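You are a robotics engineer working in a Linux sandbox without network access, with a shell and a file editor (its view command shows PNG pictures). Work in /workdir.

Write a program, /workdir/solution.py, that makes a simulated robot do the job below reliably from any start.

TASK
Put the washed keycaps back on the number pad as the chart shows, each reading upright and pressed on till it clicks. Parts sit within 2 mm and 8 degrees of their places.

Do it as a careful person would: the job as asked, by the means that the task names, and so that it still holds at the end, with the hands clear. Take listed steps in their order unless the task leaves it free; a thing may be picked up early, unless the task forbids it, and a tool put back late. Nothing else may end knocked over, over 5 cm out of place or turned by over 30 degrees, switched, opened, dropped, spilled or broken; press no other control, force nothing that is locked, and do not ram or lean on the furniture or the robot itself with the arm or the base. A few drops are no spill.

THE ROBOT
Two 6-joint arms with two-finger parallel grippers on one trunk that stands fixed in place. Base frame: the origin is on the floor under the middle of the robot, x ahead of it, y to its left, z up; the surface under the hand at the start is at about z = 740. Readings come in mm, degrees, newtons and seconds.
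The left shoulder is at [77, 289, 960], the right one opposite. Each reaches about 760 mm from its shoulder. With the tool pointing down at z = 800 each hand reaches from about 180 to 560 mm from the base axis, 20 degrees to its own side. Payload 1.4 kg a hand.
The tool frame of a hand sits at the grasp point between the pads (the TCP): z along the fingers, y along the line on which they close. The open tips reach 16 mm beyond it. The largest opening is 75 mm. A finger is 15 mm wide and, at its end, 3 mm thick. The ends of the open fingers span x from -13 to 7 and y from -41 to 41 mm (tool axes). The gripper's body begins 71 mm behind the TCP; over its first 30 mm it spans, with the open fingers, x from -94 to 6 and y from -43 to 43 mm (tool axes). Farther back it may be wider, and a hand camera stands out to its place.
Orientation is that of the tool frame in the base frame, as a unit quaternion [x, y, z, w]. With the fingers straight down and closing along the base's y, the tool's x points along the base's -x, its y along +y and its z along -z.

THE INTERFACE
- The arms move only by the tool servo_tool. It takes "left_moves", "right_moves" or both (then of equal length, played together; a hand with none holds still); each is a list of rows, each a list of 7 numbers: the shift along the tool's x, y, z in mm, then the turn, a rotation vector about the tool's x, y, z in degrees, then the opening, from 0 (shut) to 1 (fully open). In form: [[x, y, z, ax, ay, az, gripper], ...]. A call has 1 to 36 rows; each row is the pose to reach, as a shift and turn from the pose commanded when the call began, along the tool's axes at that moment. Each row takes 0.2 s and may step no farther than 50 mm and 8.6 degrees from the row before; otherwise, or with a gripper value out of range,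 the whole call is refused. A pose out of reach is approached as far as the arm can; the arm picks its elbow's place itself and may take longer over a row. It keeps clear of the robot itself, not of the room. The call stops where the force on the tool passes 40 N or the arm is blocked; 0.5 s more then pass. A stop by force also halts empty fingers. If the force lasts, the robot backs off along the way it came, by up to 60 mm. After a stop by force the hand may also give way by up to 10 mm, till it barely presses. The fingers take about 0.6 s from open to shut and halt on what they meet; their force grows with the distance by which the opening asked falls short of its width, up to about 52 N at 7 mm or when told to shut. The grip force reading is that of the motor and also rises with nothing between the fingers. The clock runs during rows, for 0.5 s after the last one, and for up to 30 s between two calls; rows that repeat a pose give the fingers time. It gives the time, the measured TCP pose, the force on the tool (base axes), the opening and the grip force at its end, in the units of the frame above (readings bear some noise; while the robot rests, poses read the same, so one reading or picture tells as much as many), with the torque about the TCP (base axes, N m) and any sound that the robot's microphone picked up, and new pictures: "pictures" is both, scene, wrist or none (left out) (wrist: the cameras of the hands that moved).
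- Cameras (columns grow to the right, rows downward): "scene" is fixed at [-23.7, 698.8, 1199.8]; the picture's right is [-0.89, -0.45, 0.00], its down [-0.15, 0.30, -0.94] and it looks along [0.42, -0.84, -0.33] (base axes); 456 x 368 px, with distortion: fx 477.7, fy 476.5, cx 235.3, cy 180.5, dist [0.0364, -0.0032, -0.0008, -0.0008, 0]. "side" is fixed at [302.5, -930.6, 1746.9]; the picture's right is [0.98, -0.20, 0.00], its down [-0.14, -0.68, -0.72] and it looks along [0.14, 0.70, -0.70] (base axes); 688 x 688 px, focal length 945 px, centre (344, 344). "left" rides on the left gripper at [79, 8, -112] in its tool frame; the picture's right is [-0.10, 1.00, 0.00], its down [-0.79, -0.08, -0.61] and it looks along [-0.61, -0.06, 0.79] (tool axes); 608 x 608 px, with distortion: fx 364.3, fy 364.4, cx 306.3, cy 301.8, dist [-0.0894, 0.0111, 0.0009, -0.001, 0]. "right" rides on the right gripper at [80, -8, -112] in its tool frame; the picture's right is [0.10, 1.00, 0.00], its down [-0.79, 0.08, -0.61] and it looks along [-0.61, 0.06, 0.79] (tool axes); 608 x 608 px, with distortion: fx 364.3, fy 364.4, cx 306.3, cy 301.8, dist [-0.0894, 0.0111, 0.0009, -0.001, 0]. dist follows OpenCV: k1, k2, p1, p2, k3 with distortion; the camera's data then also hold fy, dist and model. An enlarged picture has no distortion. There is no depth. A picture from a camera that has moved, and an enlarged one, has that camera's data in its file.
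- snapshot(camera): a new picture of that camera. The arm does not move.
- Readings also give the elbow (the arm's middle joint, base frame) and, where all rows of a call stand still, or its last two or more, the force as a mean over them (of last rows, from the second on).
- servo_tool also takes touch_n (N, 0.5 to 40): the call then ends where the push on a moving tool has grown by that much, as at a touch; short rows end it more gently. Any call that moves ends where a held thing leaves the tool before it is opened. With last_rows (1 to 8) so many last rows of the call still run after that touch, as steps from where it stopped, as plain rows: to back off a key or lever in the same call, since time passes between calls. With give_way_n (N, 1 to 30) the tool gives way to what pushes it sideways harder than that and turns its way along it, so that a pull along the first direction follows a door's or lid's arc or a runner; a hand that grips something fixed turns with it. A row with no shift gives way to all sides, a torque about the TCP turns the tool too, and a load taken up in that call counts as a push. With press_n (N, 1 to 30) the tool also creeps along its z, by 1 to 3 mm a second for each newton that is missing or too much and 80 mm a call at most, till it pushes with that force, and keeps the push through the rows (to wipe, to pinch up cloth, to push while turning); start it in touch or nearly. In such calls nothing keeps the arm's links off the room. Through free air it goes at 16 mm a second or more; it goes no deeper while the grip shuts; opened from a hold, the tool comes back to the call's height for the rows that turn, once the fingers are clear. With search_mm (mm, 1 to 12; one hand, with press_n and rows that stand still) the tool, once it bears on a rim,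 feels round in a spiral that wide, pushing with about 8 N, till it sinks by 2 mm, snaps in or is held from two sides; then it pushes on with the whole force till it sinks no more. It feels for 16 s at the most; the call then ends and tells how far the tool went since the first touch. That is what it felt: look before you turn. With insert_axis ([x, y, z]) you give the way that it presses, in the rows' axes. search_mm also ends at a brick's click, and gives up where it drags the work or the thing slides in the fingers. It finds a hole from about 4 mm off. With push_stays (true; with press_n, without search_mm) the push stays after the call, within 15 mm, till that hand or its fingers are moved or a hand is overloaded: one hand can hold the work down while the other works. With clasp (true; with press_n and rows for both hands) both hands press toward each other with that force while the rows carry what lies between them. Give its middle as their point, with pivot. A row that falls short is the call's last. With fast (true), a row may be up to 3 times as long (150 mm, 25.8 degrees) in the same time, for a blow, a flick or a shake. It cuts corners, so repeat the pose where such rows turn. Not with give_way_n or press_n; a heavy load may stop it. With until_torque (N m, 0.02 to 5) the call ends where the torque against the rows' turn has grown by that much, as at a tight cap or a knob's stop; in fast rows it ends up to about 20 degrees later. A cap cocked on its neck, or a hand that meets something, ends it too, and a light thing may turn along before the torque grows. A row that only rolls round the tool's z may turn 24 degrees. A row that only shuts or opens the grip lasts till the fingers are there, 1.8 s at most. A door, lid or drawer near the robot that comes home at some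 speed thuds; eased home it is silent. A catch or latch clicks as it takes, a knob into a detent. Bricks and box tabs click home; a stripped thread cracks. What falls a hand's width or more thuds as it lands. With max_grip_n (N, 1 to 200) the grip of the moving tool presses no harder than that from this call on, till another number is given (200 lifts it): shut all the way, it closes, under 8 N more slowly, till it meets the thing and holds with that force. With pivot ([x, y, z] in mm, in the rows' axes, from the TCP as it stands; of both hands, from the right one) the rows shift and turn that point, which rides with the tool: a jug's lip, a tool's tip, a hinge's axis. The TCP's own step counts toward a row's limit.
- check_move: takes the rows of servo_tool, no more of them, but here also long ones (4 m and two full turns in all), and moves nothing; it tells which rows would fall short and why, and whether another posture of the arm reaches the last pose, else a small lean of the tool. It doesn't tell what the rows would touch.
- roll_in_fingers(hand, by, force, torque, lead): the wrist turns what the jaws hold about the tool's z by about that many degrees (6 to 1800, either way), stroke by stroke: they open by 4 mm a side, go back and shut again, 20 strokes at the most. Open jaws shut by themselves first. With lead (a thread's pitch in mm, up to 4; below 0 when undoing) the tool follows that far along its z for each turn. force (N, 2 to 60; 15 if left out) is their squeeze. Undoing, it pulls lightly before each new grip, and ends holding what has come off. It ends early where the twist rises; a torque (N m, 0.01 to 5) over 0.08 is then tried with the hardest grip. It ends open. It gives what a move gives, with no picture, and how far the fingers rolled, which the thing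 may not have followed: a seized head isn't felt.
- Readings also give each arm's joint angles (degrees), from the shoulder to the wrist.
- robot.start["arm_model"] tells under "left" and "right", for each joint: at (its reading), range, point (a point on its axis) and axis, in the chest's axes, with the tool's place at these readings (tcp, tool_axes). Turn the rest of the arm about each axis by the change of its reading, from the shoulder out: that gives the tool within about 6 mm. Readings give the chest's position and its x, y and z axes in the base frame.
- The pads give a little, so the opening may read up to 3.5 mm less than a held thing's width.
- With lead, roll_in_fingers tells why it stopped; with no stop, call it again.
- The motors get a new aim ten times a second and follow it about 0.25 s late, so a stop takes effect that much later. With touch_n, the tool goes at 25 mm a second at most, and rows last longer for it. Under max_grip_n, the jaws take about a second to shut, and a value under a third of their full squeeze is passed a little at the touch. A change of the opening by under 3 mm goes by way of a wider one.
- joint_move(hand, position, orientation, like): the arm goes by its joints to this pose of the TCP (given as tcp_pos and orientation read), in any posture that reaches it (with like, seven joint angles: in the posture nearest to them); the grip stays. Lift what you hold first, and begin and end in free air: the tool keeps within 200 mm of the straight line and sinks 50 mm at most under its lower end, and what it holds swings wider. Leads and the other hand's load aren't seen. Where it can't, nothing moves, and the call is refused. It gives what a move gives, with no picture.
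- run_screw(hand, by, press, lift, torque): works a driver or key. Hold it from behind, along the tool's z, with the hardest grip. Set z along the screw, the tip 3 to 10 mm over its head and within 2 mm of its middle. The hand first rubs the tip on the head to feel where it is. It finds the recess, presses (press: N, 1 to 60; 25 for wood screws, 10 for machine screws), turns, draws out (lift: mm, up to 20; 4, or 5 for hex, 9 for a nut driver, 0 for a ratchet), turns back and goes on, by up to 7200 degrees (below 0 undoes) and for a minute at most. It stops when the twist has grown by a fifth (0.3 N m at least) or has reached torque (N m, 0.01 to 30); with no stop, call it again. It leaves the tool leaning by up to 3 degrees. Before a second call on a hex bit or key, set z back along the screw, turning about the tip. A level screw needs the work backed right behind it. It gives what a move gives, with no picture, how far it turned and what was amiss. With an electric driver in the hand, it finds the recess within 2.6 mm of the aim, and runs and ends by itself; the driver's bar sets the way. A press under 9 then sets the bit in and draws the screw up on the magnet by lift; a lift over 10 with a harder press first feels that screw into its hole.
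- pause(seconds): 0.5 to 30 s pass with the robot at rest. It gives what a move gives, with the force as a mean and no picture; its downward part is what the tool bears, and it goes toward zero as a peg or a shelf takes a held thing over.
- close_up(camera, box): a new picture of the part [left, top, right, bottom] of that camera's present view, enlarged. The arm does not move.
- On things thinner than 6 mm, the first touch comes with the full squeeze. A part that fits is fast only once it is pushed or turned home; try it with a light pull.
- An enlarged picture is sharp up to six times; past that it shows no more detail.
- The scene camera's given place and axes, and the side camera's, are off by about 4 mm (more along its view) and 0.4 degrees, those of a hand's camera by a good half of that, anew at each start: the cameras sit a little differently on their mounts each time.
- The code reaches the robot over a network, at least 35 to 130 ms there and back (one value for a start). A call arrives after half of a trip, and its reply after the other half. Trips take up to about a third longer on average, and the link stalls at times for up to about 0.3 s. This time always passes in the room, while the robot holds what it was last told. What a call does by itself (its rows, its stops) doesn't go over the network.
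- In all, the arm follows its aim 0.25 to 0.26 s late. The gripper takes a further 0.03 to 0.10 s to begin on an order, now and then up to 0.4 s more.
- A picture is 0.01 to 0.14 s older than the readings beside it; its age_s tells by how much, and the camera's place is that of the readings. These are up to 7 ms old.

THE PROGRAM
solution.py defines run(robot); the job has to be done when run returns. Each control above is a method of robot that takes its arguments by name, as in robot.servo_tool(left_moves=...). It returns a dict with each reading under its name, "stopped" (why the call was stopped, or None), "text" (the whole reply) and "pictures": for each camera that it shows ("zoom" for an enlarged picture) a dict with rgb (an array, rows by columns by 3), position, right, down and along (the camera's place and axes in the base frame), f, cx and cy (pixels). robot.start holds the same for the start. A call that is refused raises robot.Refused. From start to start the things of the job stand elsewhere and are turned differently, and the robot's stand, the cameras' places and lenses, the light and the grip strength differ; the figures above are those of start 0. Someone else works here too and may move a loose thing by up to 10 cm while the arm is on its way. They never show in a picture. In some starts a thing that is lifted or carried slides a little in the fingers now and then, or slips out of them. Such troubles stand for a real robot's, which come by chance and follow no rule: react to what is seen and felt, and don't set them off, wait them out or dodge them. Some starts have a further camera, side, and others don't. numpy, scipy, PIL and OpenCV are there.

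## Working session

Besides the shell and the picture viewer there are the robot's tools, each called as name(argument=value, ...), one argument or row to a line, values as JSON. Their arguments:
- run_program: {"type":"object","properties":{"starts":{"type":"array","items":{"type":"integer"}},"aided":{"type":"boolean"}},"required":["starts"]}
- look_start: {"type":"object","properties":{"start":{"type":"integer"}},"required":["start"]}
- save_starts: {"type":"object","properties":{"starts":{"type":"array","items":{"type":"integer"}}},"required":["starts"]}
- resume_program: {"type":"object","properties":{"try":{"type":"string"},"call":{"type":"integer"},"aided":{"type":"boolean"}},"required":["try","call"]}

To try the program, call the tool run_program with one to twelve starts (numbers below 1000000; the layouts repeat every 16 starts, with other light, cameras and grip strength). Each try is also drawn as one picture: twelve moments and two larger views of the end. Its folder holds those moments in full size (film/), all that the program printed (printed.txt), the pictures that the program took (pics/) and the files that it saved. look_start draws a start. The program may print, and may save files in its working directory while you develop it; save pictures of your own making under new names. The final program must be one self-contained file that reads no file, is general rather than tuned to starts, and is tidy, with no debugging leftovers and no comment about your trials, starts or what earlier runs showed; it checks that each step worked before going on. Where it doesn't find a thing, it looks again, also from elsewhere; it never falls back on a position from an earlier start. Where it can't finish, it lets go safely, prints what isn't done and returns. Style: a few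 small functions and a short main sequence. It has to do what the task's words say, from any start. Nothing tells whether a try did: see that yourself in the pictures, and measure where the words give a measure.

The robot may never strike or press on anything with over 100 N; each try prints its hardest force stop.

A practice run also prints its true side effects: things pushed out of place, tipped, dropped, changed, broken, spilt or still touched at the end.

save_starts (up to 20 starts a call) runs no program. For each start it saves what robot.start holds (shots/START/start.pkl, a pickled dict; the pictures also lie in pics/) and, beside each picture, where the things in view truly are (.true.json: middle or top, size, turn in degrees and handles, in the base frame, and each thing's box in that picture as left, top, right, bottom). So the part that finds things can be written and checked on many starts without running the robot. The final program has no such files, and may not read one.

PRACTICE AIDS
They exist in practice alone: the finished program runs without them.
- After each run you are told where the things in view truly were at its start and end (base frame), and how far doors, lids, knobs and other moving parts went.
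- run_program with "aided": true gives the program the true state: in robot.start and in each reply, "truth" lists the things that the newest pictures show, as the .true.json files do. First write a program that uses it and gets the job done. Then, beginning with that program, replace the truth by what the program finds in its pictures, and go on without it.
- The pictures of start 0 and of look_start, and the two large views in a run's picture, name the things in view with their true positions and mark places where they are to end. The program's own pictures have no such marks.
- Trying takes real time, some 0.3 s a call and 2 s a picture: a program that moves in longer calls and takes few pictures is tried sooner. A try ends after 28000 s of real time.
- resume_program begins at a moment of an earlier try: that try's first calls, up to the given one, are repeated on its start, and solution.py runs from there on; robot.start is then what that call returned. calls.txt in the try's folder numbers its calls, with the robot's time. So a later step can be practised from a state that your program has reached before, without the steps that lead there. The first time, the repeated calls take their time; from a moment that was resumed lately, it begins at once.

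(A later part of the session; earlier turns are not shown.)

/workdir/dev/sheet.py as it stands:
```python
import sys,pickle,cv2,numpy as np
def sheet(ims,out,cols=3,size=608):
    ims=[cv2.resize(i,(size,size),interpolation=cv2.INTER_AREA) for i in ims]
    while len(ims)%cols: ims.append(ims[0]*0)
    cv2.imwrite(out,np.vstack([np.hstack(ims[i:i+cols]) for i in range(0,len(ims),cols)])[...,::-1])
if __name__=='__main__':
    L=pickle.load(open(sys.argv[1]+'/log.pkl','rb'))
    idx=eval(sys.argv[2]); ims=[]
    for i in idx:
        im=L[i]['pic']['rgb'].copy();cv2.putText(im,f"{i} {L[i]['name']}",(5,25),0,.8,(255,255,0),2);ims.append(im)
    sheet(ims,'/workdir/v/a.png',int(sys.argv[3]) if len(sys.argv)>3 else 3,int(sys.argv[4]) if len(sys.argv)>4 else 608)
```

```bash
cd /workdir; cat src/g_act.py dev/dbg.py dev/lib.py dev/ed.py build.sh; ls -la runs/011_*/log.txt
```

```text
# ---------------------------------------------------------------- handling

def watch(hand, cap, leeway, others=()):
    """Look closely at a cap that should lie within leeway mm of where it is expected."""
    view = hand.look(cap.middle, 50 + 20 * cap.long)
    eye = view.pose[:3, 3]
    before = [other.points for other in others if norm(other.middle - eye) < norm(cap.middle - eye) + 1]
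    return track_cap(view, cap, hand.fingers() + before, leeway)


def pick(bench, cap, grasp):
    """Close in on a cap by sight and lift it. Gives the cap in the hand's frame, or None."""
    hand, seen = grasp.hand, cap
    hand.opening = grasp.opening + 12
    if not bench.bring(hand, shift(z=22) @ grasp.pose):
        return None
    for height, leeway, gain in ((8, 8, 1), (0.5, 4, 0.9), (0, 3, 0.5), (0, 3, 0.5), (0, 3, 0.5)):
        seen = watch(hand, seen, leeway) or (seen if height == 0 else None)
        if seen is None or seen.key != cap.key or angle(inv(cap.pose) @ seen.pose) > 12:
            log('PICK: cap changed')
            return None
        goal = frame(seen.middle - cap.middle + (0, 0, height)) @ grasp.pose
        miss = (hand.pose - goal)[:3, 3]
        log('  err', miss + (0, 0, height))
        if norm(miss[:2]) < 1.8 and -1.2 < miss[2] < 0.7:
            break
        hand.opening = grasp.opening
        hand.glide(frame((1 - gain) * miss) @ goal)
    hand.grip(0)
    held = seen.moved(inv(hand.pose))
    hand.glide(shift(z=20) @ hand.pose, 8)
    log('  width', hand.width)
    return held.moved(shift(y=-held.middle[1])) if hand.width > 6 else None


def let_go(hand, gap):
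    hand.grip(hand.width + gap)
    hand.glide(shift(z=22) @ hand.pose, 6)


def set_down(bench, hand, held):
    """Put a held cap on a free spot of the board."""
    drops = releases(bench, hand, hand.width + 14) or [hand.pose]
    goal = choose_release(bench, drops, held)[1]
    goal = shift(z=1 - bench.clearance(np.vstack([held.moved(goal).points, apply(goal, hand.outline(30))])).min()) @ goal
    log('SET DOWN', goal[:3, 3], 'pitch', 180 - tilt(goal), 'cap tilt', tilt(goal @ held.pose))
    if hand.travel(shift(z=10) @ goal):
        hand.glide(goal)
    let_go(hand, 14)


def release_height(bench, held):
    """Down on the stem, unless seated caps would wedge both fingers: then with the tips above them."""
    hand = inv(held.pose)
    sides = {np.sign(way @ hand[:3, 1]) for way in (STEMS[key] - STEMS[held.key] for key in bench.seated)
             if 15 < abs(way @ hand[:3, 1]) < 30 and norm(np.cross(way, hand[:3, 1])) < 14}
    return SEATED_Z + CAP_HEIGHT + 0.7 - hand[2, 3] + 5 * abs(hand[2, 0]) if len(sides) == 2 else RESTING_Z


def insert(bench, hand, held):
    """Lower a held cap on to its stem by sight and let go. Gives the pad's pose as seen there, or None."""
    pad, goal = bench.pad, cap_on(bench.pad, held.key, 17).pose @ inv(held.pose)
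    if not (hand.reaches(goal, 1) and hand.travel(goal)):
        return None
    for height, leeway, gain in ((9, 6, 1), (3.5, 3, 0.7), (1.5, 3, 0.6), (1, 3, 0.5), (0.5, 3, 0.5), (-9, 3, 0.5)):
        cap = held.moved(hand.pose)
        view = hand.look(cap.middle, 95)
        seen = track_cap(view, cap, hand.fingers(), 4) if height > 3 else cap
        if seen and norm(view.project(seen.points) - view.project(cap.points), axis=1).max() > 0.7 * view.scale(cap.middle):
            log('SLID')
            cap, held = seen, seen.moved(inv(hand.pose))
        pad = track_pad(view, frame((pad - bench.pad)[:3, 3]) @ bench.pad, bench.seated, hand.fingers() + [cap.points], leeway)
        if pad is None or hand.width < 6:
            return None
        miss, lowest = apply(inv(pad), cap.pose[:3, 3]) - STEMS[held.key], release_height(bench, held)
        log('  miss', miss, vector(inv(pad) @ cap.pose)[3:], hand.push, round(lowest, 1))
        if hand.push > 4 and miss[2] < 5:
            break
        last = height < 0 or miss[2] < 5 and norm(miss[:2]) < 0.8
        goal = cap_on(pad @ frame((*(1 - gain) * miss[:2], 0)), held.key, lowest if last else max(height, lowest))
        hand.glide(goal.pose @ inv(held.pose), 2.5)
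        if last:
            break
    log('  end', apply(inv(pad), (hand.pose @ held.pose)[:3, 3]) - STEMS[held.key], hand.push)
    let_go(hand, 4.5)
    return pad


def press(hand, cap):
    """Push a cap home with the shut fingertips. Tells if it clicked or was firmly on already."""
    heading = np.degrees(np.arctan2(-hand.pose[0, 1], hand.pose[1, 1]))
    pitch = np.degrees(np.arcsin(-hand.pose[2, 0]))
    top = frame(apply(cap.pose, (0, 0, CAP_HEIGHT))) @ pointing(heading, pitch) @ shift(-np.clip(pitch / 2, -4, 4))
    hand.opening, clicks, pushed = 3, hand.clicks, 0
    hand.glide(shift(z=6) @ top)
    while hand.clicks <= clicks and hand.push < MOST_PRESS_N and pushed < 40:
        hand.glide(shift(z=-5) @ hand.pose if pushed else shift(z=-10) @ top, 2.5)
        pushed += 5 if pushed else 10
        log('  press', pushed, (hand.pose - top)[:3, 3], hand.push)
    done = hand.clicks > clicks or hand.push >= MOST_PRESS_N
    hand.glide(shift(z=pushed + 15) @ hand.pose, 10)
    return done


def fasten(bench, hand, pad, key):
    """See that a cap sits upright on its own stem, and press it on."""
    bench.seated = [other for other in bench.seated if other != key]
    place = cap_on(pad, key, RESTING_Z)
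    cap = watch(hand, place, 4, [cap_on(pad, other) for other in bench.seated])
    if cap and cap.key == key and norm(cap.middle - place.middle) < 4 and angle(inv(place.pose) @ cap.pose) < 12:
        bench.seated += [key] * press(hand, place)
    log('SEATED' if key in bench.seated else 'NOT SEATED', key)
    bench.map_heights()


def seat(bench, hand, held):
    """Put a held cap on, then press its neighbours again if one of them was heard to pop."""
    if (pad := insert(bench, hand, held)) is None:
        return
    above = hand.pose
    fasten(bench, hand, pad, held.key)
    for key in sorted(set(bench.seated) - {held.key}, key=lambda other: norm(STEMS[other] - STEMS[held.key]))[:5]:
        if sum(hand.clicks for hand in bench.hands) < len(bench.seated):
            hand.opening = 40
            hand.glide(frame(pad[:3, :3] @ (STEMS[key] - STEMS[held.key])) @ above)
            fasten(bench, hand, pad, key)


def handle(bench, cap):
    """Seat a cap, or else put it down so that it can be seated next time. Gives where it was last."""
    bench.forget(cap)
    direct = plan_seating(bench, cap)
    grasp = direct or plan_shifting(bench, cap)
    log('HANDLE', cap.key, cap.middle, round(tilt(cap.pose)), 'direct' if direct else 'shift', grasp and (grasp.hand.name, np.round(grasp[2:]), joints(grasp.hand.side, grasp.pose).round()))
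    bench.handled[cap.key] += 1
    if grasp is None:
        bench.note(cap)
    if grasp is None or (held := pick(bench, cap, grasp)) is None:
        return cap.middle
    hand = grasp.hand
    if seen := watch(hand, held.moved(hand.pose), 4):
        held = seen.moved(inv(hand.pose))
        log('  held', vector(held.pose)[:3])
        if direct:
            seat(bench, hand, held)
    if hand.opening == 0 and hand.width > 6:
        set_down(bench, hand, held)
    return hand.pose[:3, 3]


def next_cap(bench):
    """Caps that need righting come first; then row by row, so that a finger always has room."""
    def rank(cap):
        askew = cap.key is None or tilt(cap.pose) > 10
        return bench.handled[cap.key] // 5, -1 if askew else "".join(CHART).rindex(cap.key)

    return min((cap for cap in bench.loose if bench.handled[cap.key] < 15), key=rank, default=None)


def finish(bench):
    """Open the hands, take them clear and say what is left to do."""
    for hand in bench.hands:
        hand.opening = FULL_OPENING
        hand.park()
    left = [key for key in STEMS if key not in bench.seated]
    print("Not pressed on: " + " ".join(left) if left else "All keycaps are pressed on.")


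def run(robot):
    bench = Bench(robot)
    try:
        if any(locate_pad(bench) and calibrate(bench) for _ in range(2)):
            for _ in range(3):
                search(bench, bench.pad[:3, 3])
                while cap := next_cap(bench):
                    lost = bench.missing
                    search(bench, handle(bench, cap), lost)
    except robot.Refused as refusal:
        print("A move was refused:", refusal)
    finish(bench)


import pickle
np.set_printoptions(precision=2, suppress=True, linewidth=200, legacy='1.25')
VIEWS = []; MOVES = []
CALLS = [0, 0]
BENCH = []
def log(*a):
    if a[0] != '  pad guess':
        with open('log.txt', 'a') as f: print(f'[{len(VIEWS)-1}/{CALLS[0]}]', *a, file=f)
_init = Bench.__init__
def init(self, robot): _init(self, robot); BENCH.append(self)
Bench.__init__ = init
_look = Hand.look
def look(self, point, span):
    v = _look(self, point, span); CALLS[0] += 1; b = BENCH[0]
    VIEWS.append(dict(pose=v.pose.copy(), hand=self.pose, name=self.name, point=np.array(point), span=span, width=self.width, f=v.f, centre=v.centre, fingers=self.fingers(), reading=self.reading, pad=b.pad, seated=list(b.seated), loose=[tuple(c) for c in b.loose], call=CALLS[0], cal=[(h.offsets, h.eye.copy()) for h in b.hands]))
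    return v
Hand.look = look
_tc = track_cap
def track_cap(view, cap, covers, leeway):
    r = _tc(view, cap, covers, leeway); VIEWS[-1]['cap'] = (tuple(cap), leeway, r and tuple(r)); return r
_tp = track_pad
def track_pad(view, guess, seated, covers, leeway):
    r = _tp(view, guess, seated, covers, leeway); VIEWS[-1]['track'] = (guess, covers, leeway, r); return r
_servo = Hand.servo
def servo(self, poses, **o):
    before, t0 = self.reading, self.reply['time']
    _servo(self, poses, **o); CALLS[0] += 1
    MOVES.append(dict(side=self.side, before=before, goal=self.offset(poses[-1], -self.offsets), after=self.reading, n=len(poses), call=CALLS[0], time=self.reply['time'], push=self.push, view=len(VIEWS), q=self.reply[self.name + '_joint angles'], width=self.width, opening=self.opening))
    extra = [l for l in self.reply['text'].split('\n') if not l.startswith(('left_', 'right_', 'time', 'chest')) and 'joints allow' not in l]
    if extra: log('   reply:', extra, self.reply.get('heard'))
Hand.servo = servo
_run = run
def run(robot):
    try: _run(robot)
    finally: pickle.dump(VIEWS, open('views.pkl', 'wb')); pickle.dump(MOVES, open('moves.pkl', 'wb'))
import sys,pickle,glob,cv2,numpy as np
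sys.path.insert(0,'/workdir/dev')
from sheet import sheet
np.set_printoptions(precision=2, suppress=True, linewidth=200, legacy='1.25')
def log(*a): print(*a)
def load(run):
    run=glob.glob(f'/workdir/runs/{run}*')[0]
    V=pickle.load(open(run+'/views.pkl','rb'))
    P=sorted(glob.glob(run+'/pics/*zoom*.png'),key=lambda p:int(p.split('/')[-1].split('_')[0]))
    for v,p in zip(V,P): v['path']=p
    return V
def rgb(v): return cv2.imread(v['path'])[...,::-1].copy()
def show(V,idx,cols=4,size=400):
    ims=[]
    for i in idx:
        im=rgb(V[i]);cv2.putText(im,str(i),(5,35),0,1.2,(255,255,0),2);ims.append(im)
    sheet(ims,'/workdir/v/a.png',cols,size)
def source(): return ''.join(open(f).read() for f in sorted(glob.glob('/workdir/src/[a-g]_*.py')))
NAMES=dict(zip('seven eight nine minus four five six plus one two three enter zero percent point'.split(),'789-456+123=0%.'))
def truth(start):
    import json
    T={}
    for f in glob.glob(f'/workdir/shots/{start}/pics/*.true.json'):
        for t in json.load(open(f))['things']: T[t['name']]=t
    return T
def sub(p,*pairs):
    import glob
    p=glob.glob('/workdir/src/'+p+'*')[0] if '/' not in p else p
    s=open(p).read()
    for a,b in pairs:
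        assert s.count(a)==1,(p,s.count(a),a)
        s=s.replace(a,b)
    open(p,'w').write(s)
#!/bin/bash
cd /workdir
if [ "$1" = final ]; then cat src/[a-g]_*.py | grep -v '^ *log(' > solution.py; else cat src/[a-g]_*.py dev/dbg.py $1 > solution.py; fi
python -c "import solution" && wc -l solution.py
-rw-r--r-- 1 agent agent 36817 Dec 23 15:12 runs/011_start14/log.txt
-rw-r--r-- 1 agent agent 27009 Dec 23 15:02 runs/011_start5/log.txt
-rw-r--r-- 1 agent agent 40644 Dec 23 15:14 runs/011_start7/log.txt
-rw-r--r-- 1 agent agent 62552 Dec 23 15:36 runs/011_start8/log.txt
```

```bash
cd /workdir; grep -v -E '^\[[0-9/]+\]   (cap|pad|err|press|width|held)' runs/011_start5/log.txt | cut -c1-200 | head -190
```

```text
[0/2] PAD [370.04   5.   771.18  -1.82   2.18 -86.56]
[3/8] eye [[-1.65 -0.29 -0.43]
 [-1.64 -0.27 -0.44]
 [-1.63 -0.28 -0.46]]
[11/25] eye [[-3.39  0.17  0.28]
 [-3.45  0.18  0.39]
 [-3.43  0.18  0.32]]
[16/35] CAL [378.11  -4.89 -90.83  -1.33  -0.11   0.11  -2.05   0.43   3.22   0.17  -0.02   0.41   0.07  -3.4    1.79] 
 [[-0.54  0.56 -0.22 -0.16  0.28  0.37]
 [-0.42 -0.52 -0.05  0.34  0.89  0.15]
 [ 0.81 -0.22  0.27 -0.05 -1.21 -0.  ]
 [ 0.46 -0.07  0.08  0.06 -0.93 -0.8 ]
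 [-0.6   0.27 -0.01 -0.56  0.4  -0.17]
 [ 0.28  0.63 -0.21 -0.07  0.18 -0.14]
 [ 0.21 -0.06  0.17 -0.16  0.39  0.61]
 [ 0.59  0.94  0.5   0.23  1.23 -0.92]
 [-0.21 -0.47 -0.58 -0.42 -0.03 -0.08]
 [-0.54 -1.07  0.16 -0.21 -0.91  0.98]]
[17/37] SEARCH [388.11  -5.04 751.  ] 9 343
[18/38] find [504.53 153.01 753.  ] ('2', array([504.59, 153.51, 753.72]), 0) 1.22
[19/39] find [318.4  202.65 753.  ] ('-', array([318.5 , 202.25, 754.25]), 0) 1.13
[20/40] find [509.38  23.95 753.  ] ('9', array([509.41,  24.51, 753.68]), 0) 1.28
[21/41] find [473.26  17.4  753.  ] ('0', array([473.27,  18.07, 753.89]), 0) 1.28
[22/42] find [ 538.16 -100.5   753.  ] (None, array([541.82, -99.67, 749.86]), 41) 0.81
[23/43] find [238.11 115.5  753.  ] ('8', array([238.28, 115.46, 754.54]), 0) 1.17
[24/44] find [ 492.54 -128.54  753.  ] ('.', array([ 492.99, -127.87,  753.51]), 0) 1.28
[25/45] find [ 548.67 -178.82  753.  ] ('3', array([ 555.69, -181.04,  745.24]), 0) 1.28
[26/46] find [ 394.42 -102.98  753.  ] ('+', array([ 394.68, -102.41,  753.31]), 0) 1.07
[27/48] find [ 538.16 -100.5   753.  ] ('4', array([541.21, -99.57, 749.27]), 41) 1.21
[28/50] SEARCH [327.24 -64.16 751.  ] 4 299
[29/51] find [ 499.72 -226.5   753.  ] ('%', array([ 500.82, -226.52,  752.53]), 0) 1.29
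[30/52] find [184.17 109.53 753.  ] ('5', array([184.69, 109.96, 753.74]), 0) 1.26
[31/53] find [252.13 -33.24 753.  ] ('=', array([252.71, -32.51, 753.23]), 0) 1.27
[32/54] find [253.83 -94.12 753.  ] ('1', array([253.09, -91.93, 737.83]), 8) 1.0
[33/57] SEARCH [359.86 115.38 751.  ] 1 269
[34/58] find [530.72 217.55 753.  ] ('7', array([531.22, 217.76, 753.13]), 0) 1.27
[35/60] SEARCH [538.53  22.77 751.  ] 0 252
[36/63] SEARCH [ 266.38 -123.28  751.  ] 0 225
[37/66] SEARCH [331.18 205.81 751.  ] 0 191
[38/68] SEARCH [210.32 147.57 751.  ] 0 178
[39/71] SEARCH [ 265.07 -213.27  751.  ] 1 143
[40/72] find [ 241.82 -233.66  753.  ] (None, array([ 242.14, -233.2 ,  753.03]), 1) 0.86
[41/74] find [ 241.82 -233.66  753.  ] ('6', array([ 241.21, -232.16,  752.55]), 1) 1.28
[41/74] HANDLE 4 [541.21 -99.57 749.27] 41 shift ('right', array([28., 20.,  0.]), array([23., 58., 53., 49., -5., 14.]))
[46/85] SET DOWN [ 320.  -110.   758.6] pitch 45.0 cap tilt 8.365634833850828
[47/91] SEARCH [326.81 -94.16 751.  ] 1 344
[48/92] find [ 324.48 -112.47  753.  ] ('4', array([ 325.04, -111.7 ,  752.7 ]), 0) 1.27
[48/92] HANDLE 7 [531.22 217.76 753.13] 0 direct ('left', array([28.,  5.,  0.]), array([-13.,  59.,  51.,  69.,  -5.,  75.]))
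[54/106] SLID
[54/106]   miss [ 2.49  2.55 14.88] [-2.19 -3.13 -2.8 ] 0.6 -2.6
[55/108] SLID
[55/108]   miss [-1.13 -1.13 11.84] [5.95 2.79 2.54] 0.0 -2.6
[56/110]   miss [-1.2  -0.81  4.5 ] [ 0.64  0.1  -0.16] 0.2 -2.6
[57/112]   miss [ 0.08 -0.64  0.74] [ 0.14  0.09 -0.05] 0.1 -2.6
[57/113]   end [-0.23 -0.   -2.63] 0.7
[58/118]    reply: ['heard: snap'] snap
[58/119] SEATED 7
[58/119] HANDLE 8 [238.28 115.46 754.54] 0 direct ('left', array([28.,  0.,  0.]), array([-38.,  22., 118.,  40.,   0., -54.]))
[65/135]   miss [-1.07  0.81 16.38] [-0.39  0.15  0.33] 0.1 -2.6
[66/137]   miss [-0.86  0.35  7.61] [-0.12  0.05 -0.1 ] -0.1 -2.6
[67/139]   miss [0.28 0.83 5.99] [-0.14 -0.07 -0.2 ] 0.2 -2.6
[68/141]   miss [0.35 0.85 2.4 ] [-0.03 -0.14 -0.17] 0.3 -2.6
[69/143]   miss [0.48 0.91 0.35] [-0.11 -0.13 -0.18] 0.4 -2.6
[70/145]   miss [-0.06 -0.24  0.03] [0.14 0.3  0.21] 0.5 -2.6
[70/146]   end [ 0.04 -0.06 -2.37] 2.1
[71/151]    reply: ['heard: snap'] snap
[71/152] SEATED 8
[71/152] HANDLE 9 [509.41  24.51 753.68] 0 direct ('left', array([28., 15.,  0.]), array([-31.,  70.,  28.,  76., -14.,  65.]))
[78/168]   miss [ 0.3   0.97 19.65] [-0.28  0.03 -0.16] -0.5 -2.6
[79/170]   miss [-0.39  0.46  8.47] [0.02 0.12 0.19] 0.2 -2.6
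[80/172]   miss [0.05 0.17 4.72] [0.14 0.04 0.14] 0.2 -2.6
[80/173]   end [-0.37  0.46 -2.37] 1.9
[81/178]    reply: ['heard: snap'] snap
[81/179] SEATED 9
[81/179] HANDLE - [318.5  202.25 754.25] 0 direct ('left', array([28.,  5.,  0.]), array([ -15.,   19.,  121.,   41.,    5., -107.]))
[87/192]   miss [-0.89  2.13 17.09] [-0.09  0.06 -0.03] 0.3 -2.6
[88/194]   miss [0.23 1.32 8.63] [ 0.01 -0.05 -0.14] 0.6 -2.6
[89/196]   miss [-0.93 -0.44  2.73] [-0.09  0.07 -0.2 ] 0.9 -2.6
[90/198]   miss [-0.23 -0.44  1.41] [-0.07  0.01  0.12] -0.3 -2.6
[90/199]   end [-0.14 -0.86 -0.99] -0.1
[91/204]    reply: ['heard: snap'] snap
[91/205] SEATED -
[91/205] HANDLE 4 [ 325.04 -111.7   752.7 ] 0 direct ('right', array([28., 10.,  0.]), array([ 33.,  28., 106.,  47., -10.,  98.]))
[97/219]   miss [ 0.11  1.58 18.84] [ 0.38 -0.13 -0.54] 0.2 -2.6
[98/221]   miss [1.3  0.07 9.96] [-0.07 -0.38 -0.1 ] 0.3 -2.6
[99/223]   miss [ 0.11 -0.06  3.74] [-0.04  0.01 -0.07] 0.7 -2.6
[99/224]   end [ 0.33 -0.05 -2.86] 2.7
[100/229]    reply: ['heard: snap'] snap
[100/230] SEATED 4
[100/230] HANDLE 5 [184.69 109.96 753.74] 0 shift ('left', array([ 28., -30.,   0.]), array([-29.,  33., 116.,  48., -25., -53.]))
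[105/242] SET DOWN [300.   100.   761.09] pitch 30.0 cap tilt 0.5222911757991877
[106/248] SEARCH [299.43  86.26 751.  ] 1 350
[107/249] find [302.84 100.48 753.  ] ('5', array([303.68, 100.34, 753.11]), 1) 1.16
[107/249] HANDLE 5 [303.68 100.34 753.11] 1 direct ('right', array([28.,  5.,  0.]), array([56., 58., 52., 67., -4., 56.]))
[114/265]   miss [ 0.37 -1.62 15.9 ] [-0.03 -0.48 -0.58] -0.3 -2.6
[115/267]   miss [-0.77  1.65 11.71] [0.31 0.39 0.17] 0.9 -2.6
[116/269]   miss [0.28 0.49 2.28] [-0.14  0.03  0.16] 0.3 -2.6
[116/270]   end [ 0.45  0.95 -2.51] 0.8
[117/275]    reply: ['heard: snap'] snap
[117/276] SEATED 5
[117/276] HANDLE 6 [ 241.21 -232.16  752.55] 1 direct ('right', array([28.,  5.,  0.]), array([ 25.,  10., 135.,  31.,   3., -36.]))
[123/289]   miss [ 4.06  0.01 17.77] [ 0.14 -0.22 -0.34] 0.7 -2.6
[124/291]   miss [-0.01  1.62  9.54] [ 0.32 -0.08 -0.16] 0.4 -2.6
[125/293]   miss [-0.82  1.04  3.95] [-0.08 -0.4   0.29] 0.7 -2.6
[126/295]   miss [ 0.13 -0.42 -1.25] [-0.21 -0.03  0.14] 0.4 -2.6
[126/296]   end [ 0.01 -0.2  -2.15] -0.2
[127/301]    reply: ['heard: snap'] snap
[127/302] SEATED 6
[127/302] HANDLE + [ 394.68 -102.41  753.31] 0 direct ('right', array([ 28., -10.,   0.]), array([ 20.,  34., 100.,  42.,   9., 113.]))
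[134/318]   miss [ 2.04  3.29 15.91] [-0.12  0.43 -0.73] -0.5 -2.6
[135/320]   miss [ 0.18  1.02 11.34] [ 0.01  0.18 -0.04] 0.3 -2.6
[136/322]   miss [-1.69 -0.62  3.41] [ 0.06 -0.35  0.23] 0.8 -2.6
[137/324]   miss [-1.24 -1.02  1.98] [-0.01 -0.38  0.28] 0.5 -2.6
[138/326]   miss [-0.57 -2.09 -0.21] [-0.17 -0.15  0.12] 1.5 -2.6
[139/328]   miss [-0.25 -1.7  -0.29] [0.11 0.17 0.05] 0.2 -2.6
[139/329]   end [-1.22  0.71 -0.39] 0.3
[140/334]    reply: ['heard: snap'] snap
[140/335] SEATED +
[140/335] HANDLE 1 [253.09 -91.93 737.83] 8 shift None
[140/335] HANDLE 1 [253.09 -91.93 737.83] 8 shift None
[140/335] HANDLE 1 [253.09 -91.93 737.83] 8 shift None
[140/335] HANDLE 1 [253.09 -91.93 737.83] 8 shift None
[140/335] HANDLE 1 [253.09 -91.93 737.83] 8 shift None
[140/335] HANDLE 2 [504.59 153.51 753.72] 0 direct ('left', array([28.,  5.,  0.]), array([-22.,  53.,  61.,  67.,  -5., 105.]))
[147/352]   miss [ 2.1  -0.15 20.01] [-0.42  0.13 -0.22] 0.2 -2.6
[148/354]   miss [ 0.98 -0.47  7.3 ] [ 0.24 -0.37  0.25] 0.4 -2.6
[149/356]   miss [-0.39 -0.01  3.55] [ 0.06 -0.14 -0.12] 1.1 -2.6
[149/357]   end [ 0.53 -0.71 -1.9 ] 1.3
[150/362]    reply: ['heard: snap'] snap
[150/363] SEATED 2
[150/363] HANDLE 3 [ 555.69 -181.04  745.24] 0 direct ('right', array([28.,  5.,  0.]), array([10., 66., 38., 77., -5., 98.]))
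[155/375]   miss [ 2.3   2.52 19.09] [ 0.07 -0.33 -0.55] 0.5 -2.6
[156/377]   miss [-0.64  1.37 10.46] [ 0.19  0.22 -0.03] 0.2 -2.6
[157/379]   miss [0.11 0.68 3.57] [0.22 0.25 0.  ] 0.5 -2.6
[157/380]   end [ 0.42  0.03 -2.18] 3.3
[158/385]    reply: ['heard: snap'] snap
[158/386] SEATED 3
[158/386] HANDLE 0 [473.27  18.07 753.89] 0 direct ('left', array([28.,  5.,  0.]), array([-36.,  70.,  28.,  78.,  -3.,  35.]))
[164/400]   miss [ 1.21 -0.03 16.99] [-0.17  0.24 -0.22] -0.9 -2.6
[165/402]   miss [ 1.39 -0.75 12.3 ] [ 0.2  -0.22 -0.08] 1.2 -2.6
[166/404]   miss [ 0.23 -0.29  3.5 ] [ 0.15 -0.37 -0.02] 0.5 -2.6
[166/405]   end [ 0.01  0.13 -2.54] 0.8
[167/410]    reply: ['heard: snap'] snap
[167/411] SEATED 0
[167/411] HANDLE % [ 500.82 -226.52  752.53] 0 direct ('right', array([28.,  5.,  0.]), array([ 13.,  50.,  68.,  63.,   5., -95.]))
[172/423]   miss [ 0.31  0.43 18.42] [-0.15  0.1   0.18] 0.7 -2.6
[173/425]   miss [ 1.45 -0.98  9.32] [ 0.36 -0.21 -0.21] -0.5 -2.6
[174/427]   miss [-0.96  0.16  4.82] [ 0.23  0.05 -0.1 ] 0.8 -2.6
[175/429]   miss [-0.8   0.13  0.59] [ 0.02 -0.14  0.23] -0.3 -2.6
[176/431]   miss [-0.07 -0.12  0.32] [-0.15  0.05  0.09] 0.2 -2.6
[176/432]   end [-0.16 -0.52 -1.38] 0.4
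[177/437]    reply: ['heard: snap'] snap
[177/438] SEATED %
[177/438] HANDLE . [ 492.99 -127.87  753.51] 0 direct ('right', array([28.,  5.,  0.]), array([18., 54., 60., 67., -5., 91.]))
[184/453]   miss [ 1.57  2.7  20.29] [ 0.4  -0.38 -0.71] -0.4 -2.6
[185/455]   miss [-0.88  0.91  8.13] [ 0.37 -0.01  0.07] -0.1 -2.6
[186/457]   miss [-0.32 -1.68  3.38] [-0.19  0.06  0.17] 0.1 -2.6
[187/459]   miss [ 0.01 -1.71  2.14] [-0.15  0.13  0.13] -0.2 -2.6
[188/461]   miss [-0.58 -0.32 -0.32] [0.07 0.16 0.07] 0.5 -2.6
[188/462]   end [-1.32  0.01 -0.73] 0.1
[189/467]    reply: ['heard: snap'] snap
[189/468] SEATED .
[189/468] HANDLE = [252.71 -32.51 753.23] 0 direct ('right', array([28.,  5.,  0.]), array([ 50.,  31., 102.,  44.,  -4.,  56.]))
[195/481]   miss [ 0.64  1.08 20.34] [ 0.1   0.16 -0.74] -0.6 -2.6
[196/483]   miss [0.62 0.3  9.4 ] [-0.25 -0.32 -0.04] 0.5 -2.6
[197/485]   miss [-0.    0.65  3.96] [0.23 0.19 0.33] -0.1 -2.6
[197/486]   end [-0.19 -0.59 -2.33] 2.7
[198/491]    reply: ['heard: snap'] snap
[198/492] SEATED =
[198/492] HANDLE 1 [253.09 -91.93 737.83] 8 shift None
[198/492] HANDLE 1 [253.09 -91.93 737.83] 8 shift None
[198/492] HANDLE 1 [253.09 -91.93 737.83] 8 shift None
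[198/492] HANDLE 1 [253.09 -91.93 737.83] 8 shift None
[198/492] HANDLE 1 [253.09 -91.93 737.83] 8 shift None
[198/492] HANDLE 1 [253.09 -91.93 737.83] 8 shift None
[198/492] HANDLE 1 [253.09 -91.93 737.83] 8 shift None
[198/492] HANDLE 1 [253.09 -91.93 737.83] 8 shift None
[198/492] HANDLE 1 [253.09 -91.93 737.83] 8 shift None
[198/492] HANDLE 1 [253.09 -91.93 737.83] 8 shift None
```

```bash
cd /workdir; grep -n -E 'HANDLE|SEATED|pop|FAILED|changed|SLID|SET DOWN' runs/011_start14/log.txt | cut -c1-150; 
```

```text
52:[39/71] HANDLE - [585.39  63.79 750.66] 30 shift ('left', array([28., 30.,  0.]), array([-24.,  62.,  49.,  40.,  -3.,   5.]))
62:[43/81] SET DOWN [310.    70.   760.15] pitch 40.0 cap tilt 18.534810720873562
65:[45/88] HANDLE None [590.46 -10.65 750.5 ] 99 shift ('right', array([28., 35.,  0.]), array([30., 65., 43., 37., -8., 12.]))
76:[50/100] SET DOWN [300.   -70.   762.18] pitch 50.0 cap tilt 84.08988700528862
80:[53/109] HANDLE = [576.4  157.2  750.76] 23 shift ('left', array([28., 30.,  0.]), array([ -8.,  61.,  50.,  49., -27.,  23.]))
92:[58/121] SET DOWN [380.   120.   759.34] pitch 45.0 cap tilt 2.1856750803234806
95:[60/128] HANDLE None [301.02 -67.92 756.29] 99 shift ('left', array([28., 50.,  0.]), array([-51.,  33., 119., -19., -18.,  16.]))
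97:[61/130] PICK: cap changed
101:[64/136] HANDLE None [300.88 -68.01 756.35] 99 shift ('right', array([ 28., -30.,   0.]), array([ 60.,  55.,  72.,  76., -21., -41.]))
111:[68/145] SET DOWN [ 370.   -170.    756.16] pitch 50.0 cap tilt 19.505095227155138
114:[70/152] HANDLE 7 [268.26  18.5  754.16] 0 direct ('right', array([28.,  5.,  0.]), array([ 58.,  41.,  83.,  51.,   2., -18.]))
138:[79/176] SEATED 7
139:[79/176] HANDLE 8 [232.88 -60.9  753.4 ] 0 direct ('right', array([28.,  5.,  0.]), array([ 57.,  27., 109.,  40.,   2., -26.]))
152:[85/189] SLID
166:[89/202] SEATED 8
167:[89/202] HANDLE 9 [ 373.7  -170.81  752.11] 0 direct ('right', array([28.,  5.,  0.]), array([ 27.,  32., 100.,  45.,   4., -64.]))
195:[100/230] SEATED 9
196:[100/230] HANDLE - [317.92  72.81 752.56] 1 direct ('right', array([28.,  0.,  0.]), array([ 61.,  53.,  63.,  64.,   0., -83.]))
209:[106/244] HANDLE - [318.4   73.4  752.62] 1 direct ('right', array([28.,  5.,  0.]), array([55., 57., 54., 64., -0.,  1.]))
233:[115/269] SEATED -
234:[115/269] HANDLE 4 [ 217.53 -203.74  752.93] 1 direct ('right', array([28.,  5.,  0.]), array([ 37.,   8., 137.,  31.,   3., -42.]))
266:[128/301] SEATED 4
267:[128/301] HANDLE 5 [483.81  30.16 754.32] 0 direct ('left', array([28., 15.,  0.]), array([-32.,  58.,  52.,  56.,  -4.,  16.]))
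282:[134/316] TRAVEL FAILED [ 10.95 -27.26   4.16  -3.93  -1.71 -15.75] stopped in row 9 (left hand): the held thing left the tool; the commanded pose
285:[136/320] HANDLE 5 [479.34  26.37 754.59] 0 direct ('left', array([28., 15.,  0.]), array([-33.,  57.,  53.,  55.,  -2.,   7.]))
309:[145/345] SEATED 5
310:[145/345] HANDLE 6 [536.36 -23.12 754.25] 0 direct ('right', array([28., 25.,  0.]), array([ 33.,  68.,  33.,  65., -21.,  54.]))
325:[152/362] SLID
339:[156/374] SEATED 6
340:[156/374] HANDLE + [ 541.67 -162.92  753.57] 0 direct ('right', array([28., 10.,  0.]), array([15., 64., 41., 68., -6., 35.]))
362:[164/396] SEATED +
363:[164/396] HANDLE 1 [ 418.85 -261.93  752.34] 0 direct ('right', array([28.,  5.,  0.]), array([ 2., 35., 96., 49., -5., 82.]))
393:[176/426] SEATED 1
394:[176/426] HANDLE 2 [309.89 130.67 754.72] 0 direct ('right', array([28.,  5.,  0.]), array([58., 68., 31., 77., -3., 43.]))
422:[187/454] SEATED 2
423:[187/454] HANDLE 3 [500.36 -19.89 754.33] 0 direct ('right', array([28., 15.,  0.]), array([ 32.,  67.,  33.,  73.,  13., -63.]))
436:[193/467] SLID
440:[194/469] SLID
449:[197/476] NOT SEATED 3
467:[214/520] HANDLE 0 [ 568.8  -229.95  753.93] 0 direct ('right', array([28., 10.,  0.]), array([ 7., 68., 32., 75., -9., 58.]))
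497:[226/550] SEATED 0
498:[226/550] HANDLE % [ 275.28 -248.7   753.51] 0 direct ('right', array([28.,  5.,  0.]), array([  6.,  10., 134.,  37.,  -5., 107.]))
528:[238/580] SEATED %
529:[238/580] HANDLE . [376.14  51.76 754.28] 0 direct ('right', array([28.,  5.,  0.]), array([ 51.,  60.,  48.,  69.,   4., -45.]))
557:[250/607] NOT SEATED .
560:[252/610] HANDLE . [330.61 -62.35 754.28] 0 direct ('right', array([28.,  0.,  0.]), array([ 47.,  38.,  89.,  52.,   0., -56.]))
588:[263/638] SEATED .
589:[263/638] HANDLE = [386.71 122.4  751.48] 1 direct ('right', array([28., 20.,  0.]), array([52., 61., 47., 52.,  3., -8.]))
617:[274/666] SEATED =
```

```bash
cd /workdir; grep -n -E 'HANDLE|SEATED|pop|FAILED|changed|SLID|SET DOWN' runs/011_start7/log.txt | cut -c1-150; 
```

```text
55:[42/75] HANDLE 0 [ 641.84 -136.62  752.22] 44 shift ('right', array([28., 35.,  0.]), array([ 19.,  69.,  35.,  46., -19.,  29.]))
59:[44/79] PICK: cap changed
64:[48/86] HANDLE None [ 663.29 -184.37  747.13] 180 shift ('right', array([28., 50.,  0.]), array([12., 58., 68.,  4., -4.,  3.]))
66:[49/88] PICK: cap changed
70:[52/93] HANDLE 0 [ 641.97 -136.6   752.16] 44 shift ('right', array([28., 35.,  0.]), array([ 19.,  69.,  35.,  46., -19.,  29.]))
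74:[54/97] PICK: cap changed
79:[58/104] HANDLE None [ 663.77 -186.85  746.81] 180 shift ('right', array([28., 50.,  0.]), array([11., 59., 68.,  4., -4.,  3.]))
83:[60/108] PICK: cap changed
88:[64/115] HANDLE 0 [ 642.08 -136.43  752.61] 44 shift ('right', array([28., 40.,  0.]), array([ 20.,  65.,  46.,  35., -22.,  28.]))
90:[65/117] PICK: cap changed
95:[69/124] HANDLE None [ 663.5  -185.62  746.5 ] 180 shift ('right', array([28., 40.,  0.]), array([11., 63., 51., 26., -3.,  4.]))
99:[71/128] PICK: cap changed
104:[75/135] HANDLE 0 [ 641.77 -136.86  751.65] 44 shift ('right', array([28., 40.,  0.]), array([ 20.,  65.,  46.,  35., -22.,  28.]))
106:[76/137] PICK: cap changed
111:[80/144] HANDLE None [ 663.45 -185.24  746.78] 180 shift ('right', array([28., 45.,  0.]), array([11., 60., 60., 15., -3.,  4.]))
113:[81/146] PICK: cap changed
117:[84/151] HANDLE 0 [ 641.64 -136.45  752.39] 44 shift ('right', array([28., 35.,  0.]), array([ 19.,  69.,  35.,  46., -19.,  29.]))
121:[86/155] PICK: cap changed
126:[90/162] HANDLE None [ 663.83 -186.78  746.59] 180 shift ('right', array([28., 45.,  0.]), array([11., 60., 60., 15., -3.,  3.]))
128:[91/164] PICK: cap changed
132:[94/169] HANDLE 7 [ 475.09 -171.43  753.61] 0 direct ('right', array([28.,  5.,  0.]), array([14., 49., 70., 60., -5., 72.]))
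156:[103/193] SEATED 7
157:[103/193] HANDLE 8 [389.9  -30.59 753.68] 0 direct ('right', array([28., -5.,  0.]), array([36., 59., 51., 74.,  2., 26.]))
183:[113/219] SEATED 8
184:[113/219] HANDLE 9 [559.8  -32.91 753.52] 0 direct ('right', array([28., 25.,  0.]), array([ 26.,  70.,  28.,  63.,  17., -41.]))
198:[119/232] SLID
205:[121/238] NOT SEATED 9
232:[147/297] HANDLE - [513.14  85.86 753.06] 0 direct ('right', array([28., 30.,  0.]), array([41., 68., 36., 46., -5.,  8.]))
245:[153/311] SLID
259:[158/323] NOT SEATED -
262:[160/326] HANDLE - [ 563.03 -113.51  753.61] 0 direct ('right', array([ 28., -20.,   0.]), array([10., 73., 28., 78., 20., 93.]))
294:[173/358] SEATED -
295:[173/358] HANDLE 4 [ 293.44 -303.86  752.96] 1 direct ('right', array([28., 10.,  0.]), array([   2.,   13.,  130.,   40.,    9., -109.]))
323:[184/386] SEATED 4
324:[184/386] HANDLE 5 [ 530.53 -245.69  753.95] 0 direct ('right', array([28., 10.,  0.]), array([  8.,  56.,  55.,  65.,   9., -71.]))
348:[193/410] SEATED 5
349:[193/410] HANDLE 6 [ 522.21 -319.06  753.96] 0 direct ('right', array([28.,  5.,  0.]), array([-2., 59., 50., 66.,  0., -0.]))
377:[204/439] SEATED 6
378:[204/439] HANDLE 1 [ 333.82 -183.08  753.28] 0 direct ('right', array([28.,  5.,  0.]), array([ 21.,  27., 108.,  40.,  -2.,  21.]))
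408:[216/469] SEATED 1
409:[216/469] HANDLE 2 [ 557.69 -144.71  753.73] 0 direct ('right', array([28., 15.,  0.]), array([ 17.,  63.,  41.,  61.,   4., -16.]))
437:[227/497] SEATED 2
438:[227/497] HANDLE 3 [ 424.7  -172.6   753.27] 0 direct ('right', array([28.,  5.,  0.]), array([17., 42., 82., 51., -2., 27.]))
464:[237/524] SEATED 3
465:[237/524] HANDLE % [444.42 138.63 753.46] 0 direct ('left', array([28., 25.,  0.]), array([-18.,  44.,  79.,  56., -25.,  89.]))
495:[249/555] SEATED %
496:[249/555] HANDLE . [ 359.68 -101.86  753.25] 0 direct ('right', array([28.,  5.,  0.]), array([ 38.,  34.,  96.,  49.,   5., -85.]))
524:[260/585] SEATED .
525:[260/585] HANDLE = [322.25 -54.67 753.99] 0 direct ('right', array([47.,  5.,  0.]), array([ 39.,  33.,  99.,  50.,  -5., 109.]))
549:[269/609] SEATED =
550:[269/609] HANDLE 0 [ 641.76 -136.59  752.15] 44 shift ('right', array([28., 40.,  0.]), array([ 20.,  65.,  46.,  35., -22.,  28.]))
552:[270/611] PICK: cap changed
557:[274/618] HANDLE None [ 663.49 -186.69  746.5 ] 180 shift ('right', array([28., 50.,  0.]), array([12., 59., 68.,  4., -4.,  3.]))
559:[275/620] PICK: cap changed
564:[279/627] HANDLE 0 [ 641.84 -136.31  752.1 ] 42 shift ('right', array([28., 35.,  0.]), array([ 19.,  69.,  36.,  45., -18.,  28.]))
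568:[281/631] PICK: cap changed
573:[285/638] HANDLE None [ 663.41 -185.08  746.84] 180 shift ('right', array([33., 40., 22.]), array([ 14.,  67.,  43.,  34., -18.,  23.]))
586:[291/652] SET DOWN [330.   -70.   757.41] pitch 30.0 cap tilt 110.30853441918389
589:[293/659] HANDLE + [332.07 -59.63 754.23] 0 direct ('right', array([28.,  5.,  0.]), array([ 45.,  37.,  91.,  48.,   4., -45.]))
615:[303/685] SEATED +
616:[303/685] HANDLE 0 [ 642.05 -136.7   752.3 ] 42 shift ('right', array([31., 30., 14.]), array([17., 72., 27., 52., -8., 15.]))
629:[309/699] SET DOWN [ 370.   -170.    762.23] pitch 50.0 cap tilt 23.31252231160336
632:[311/706] HANDLE 0 [ 364.11 -171.78  753.13] 0 direct ('right', array([28., 10.,  0.]), array([ 23.,  29., 105.,  36.,  -1.,   7.]))
656:[320/730] SEATED 0
```

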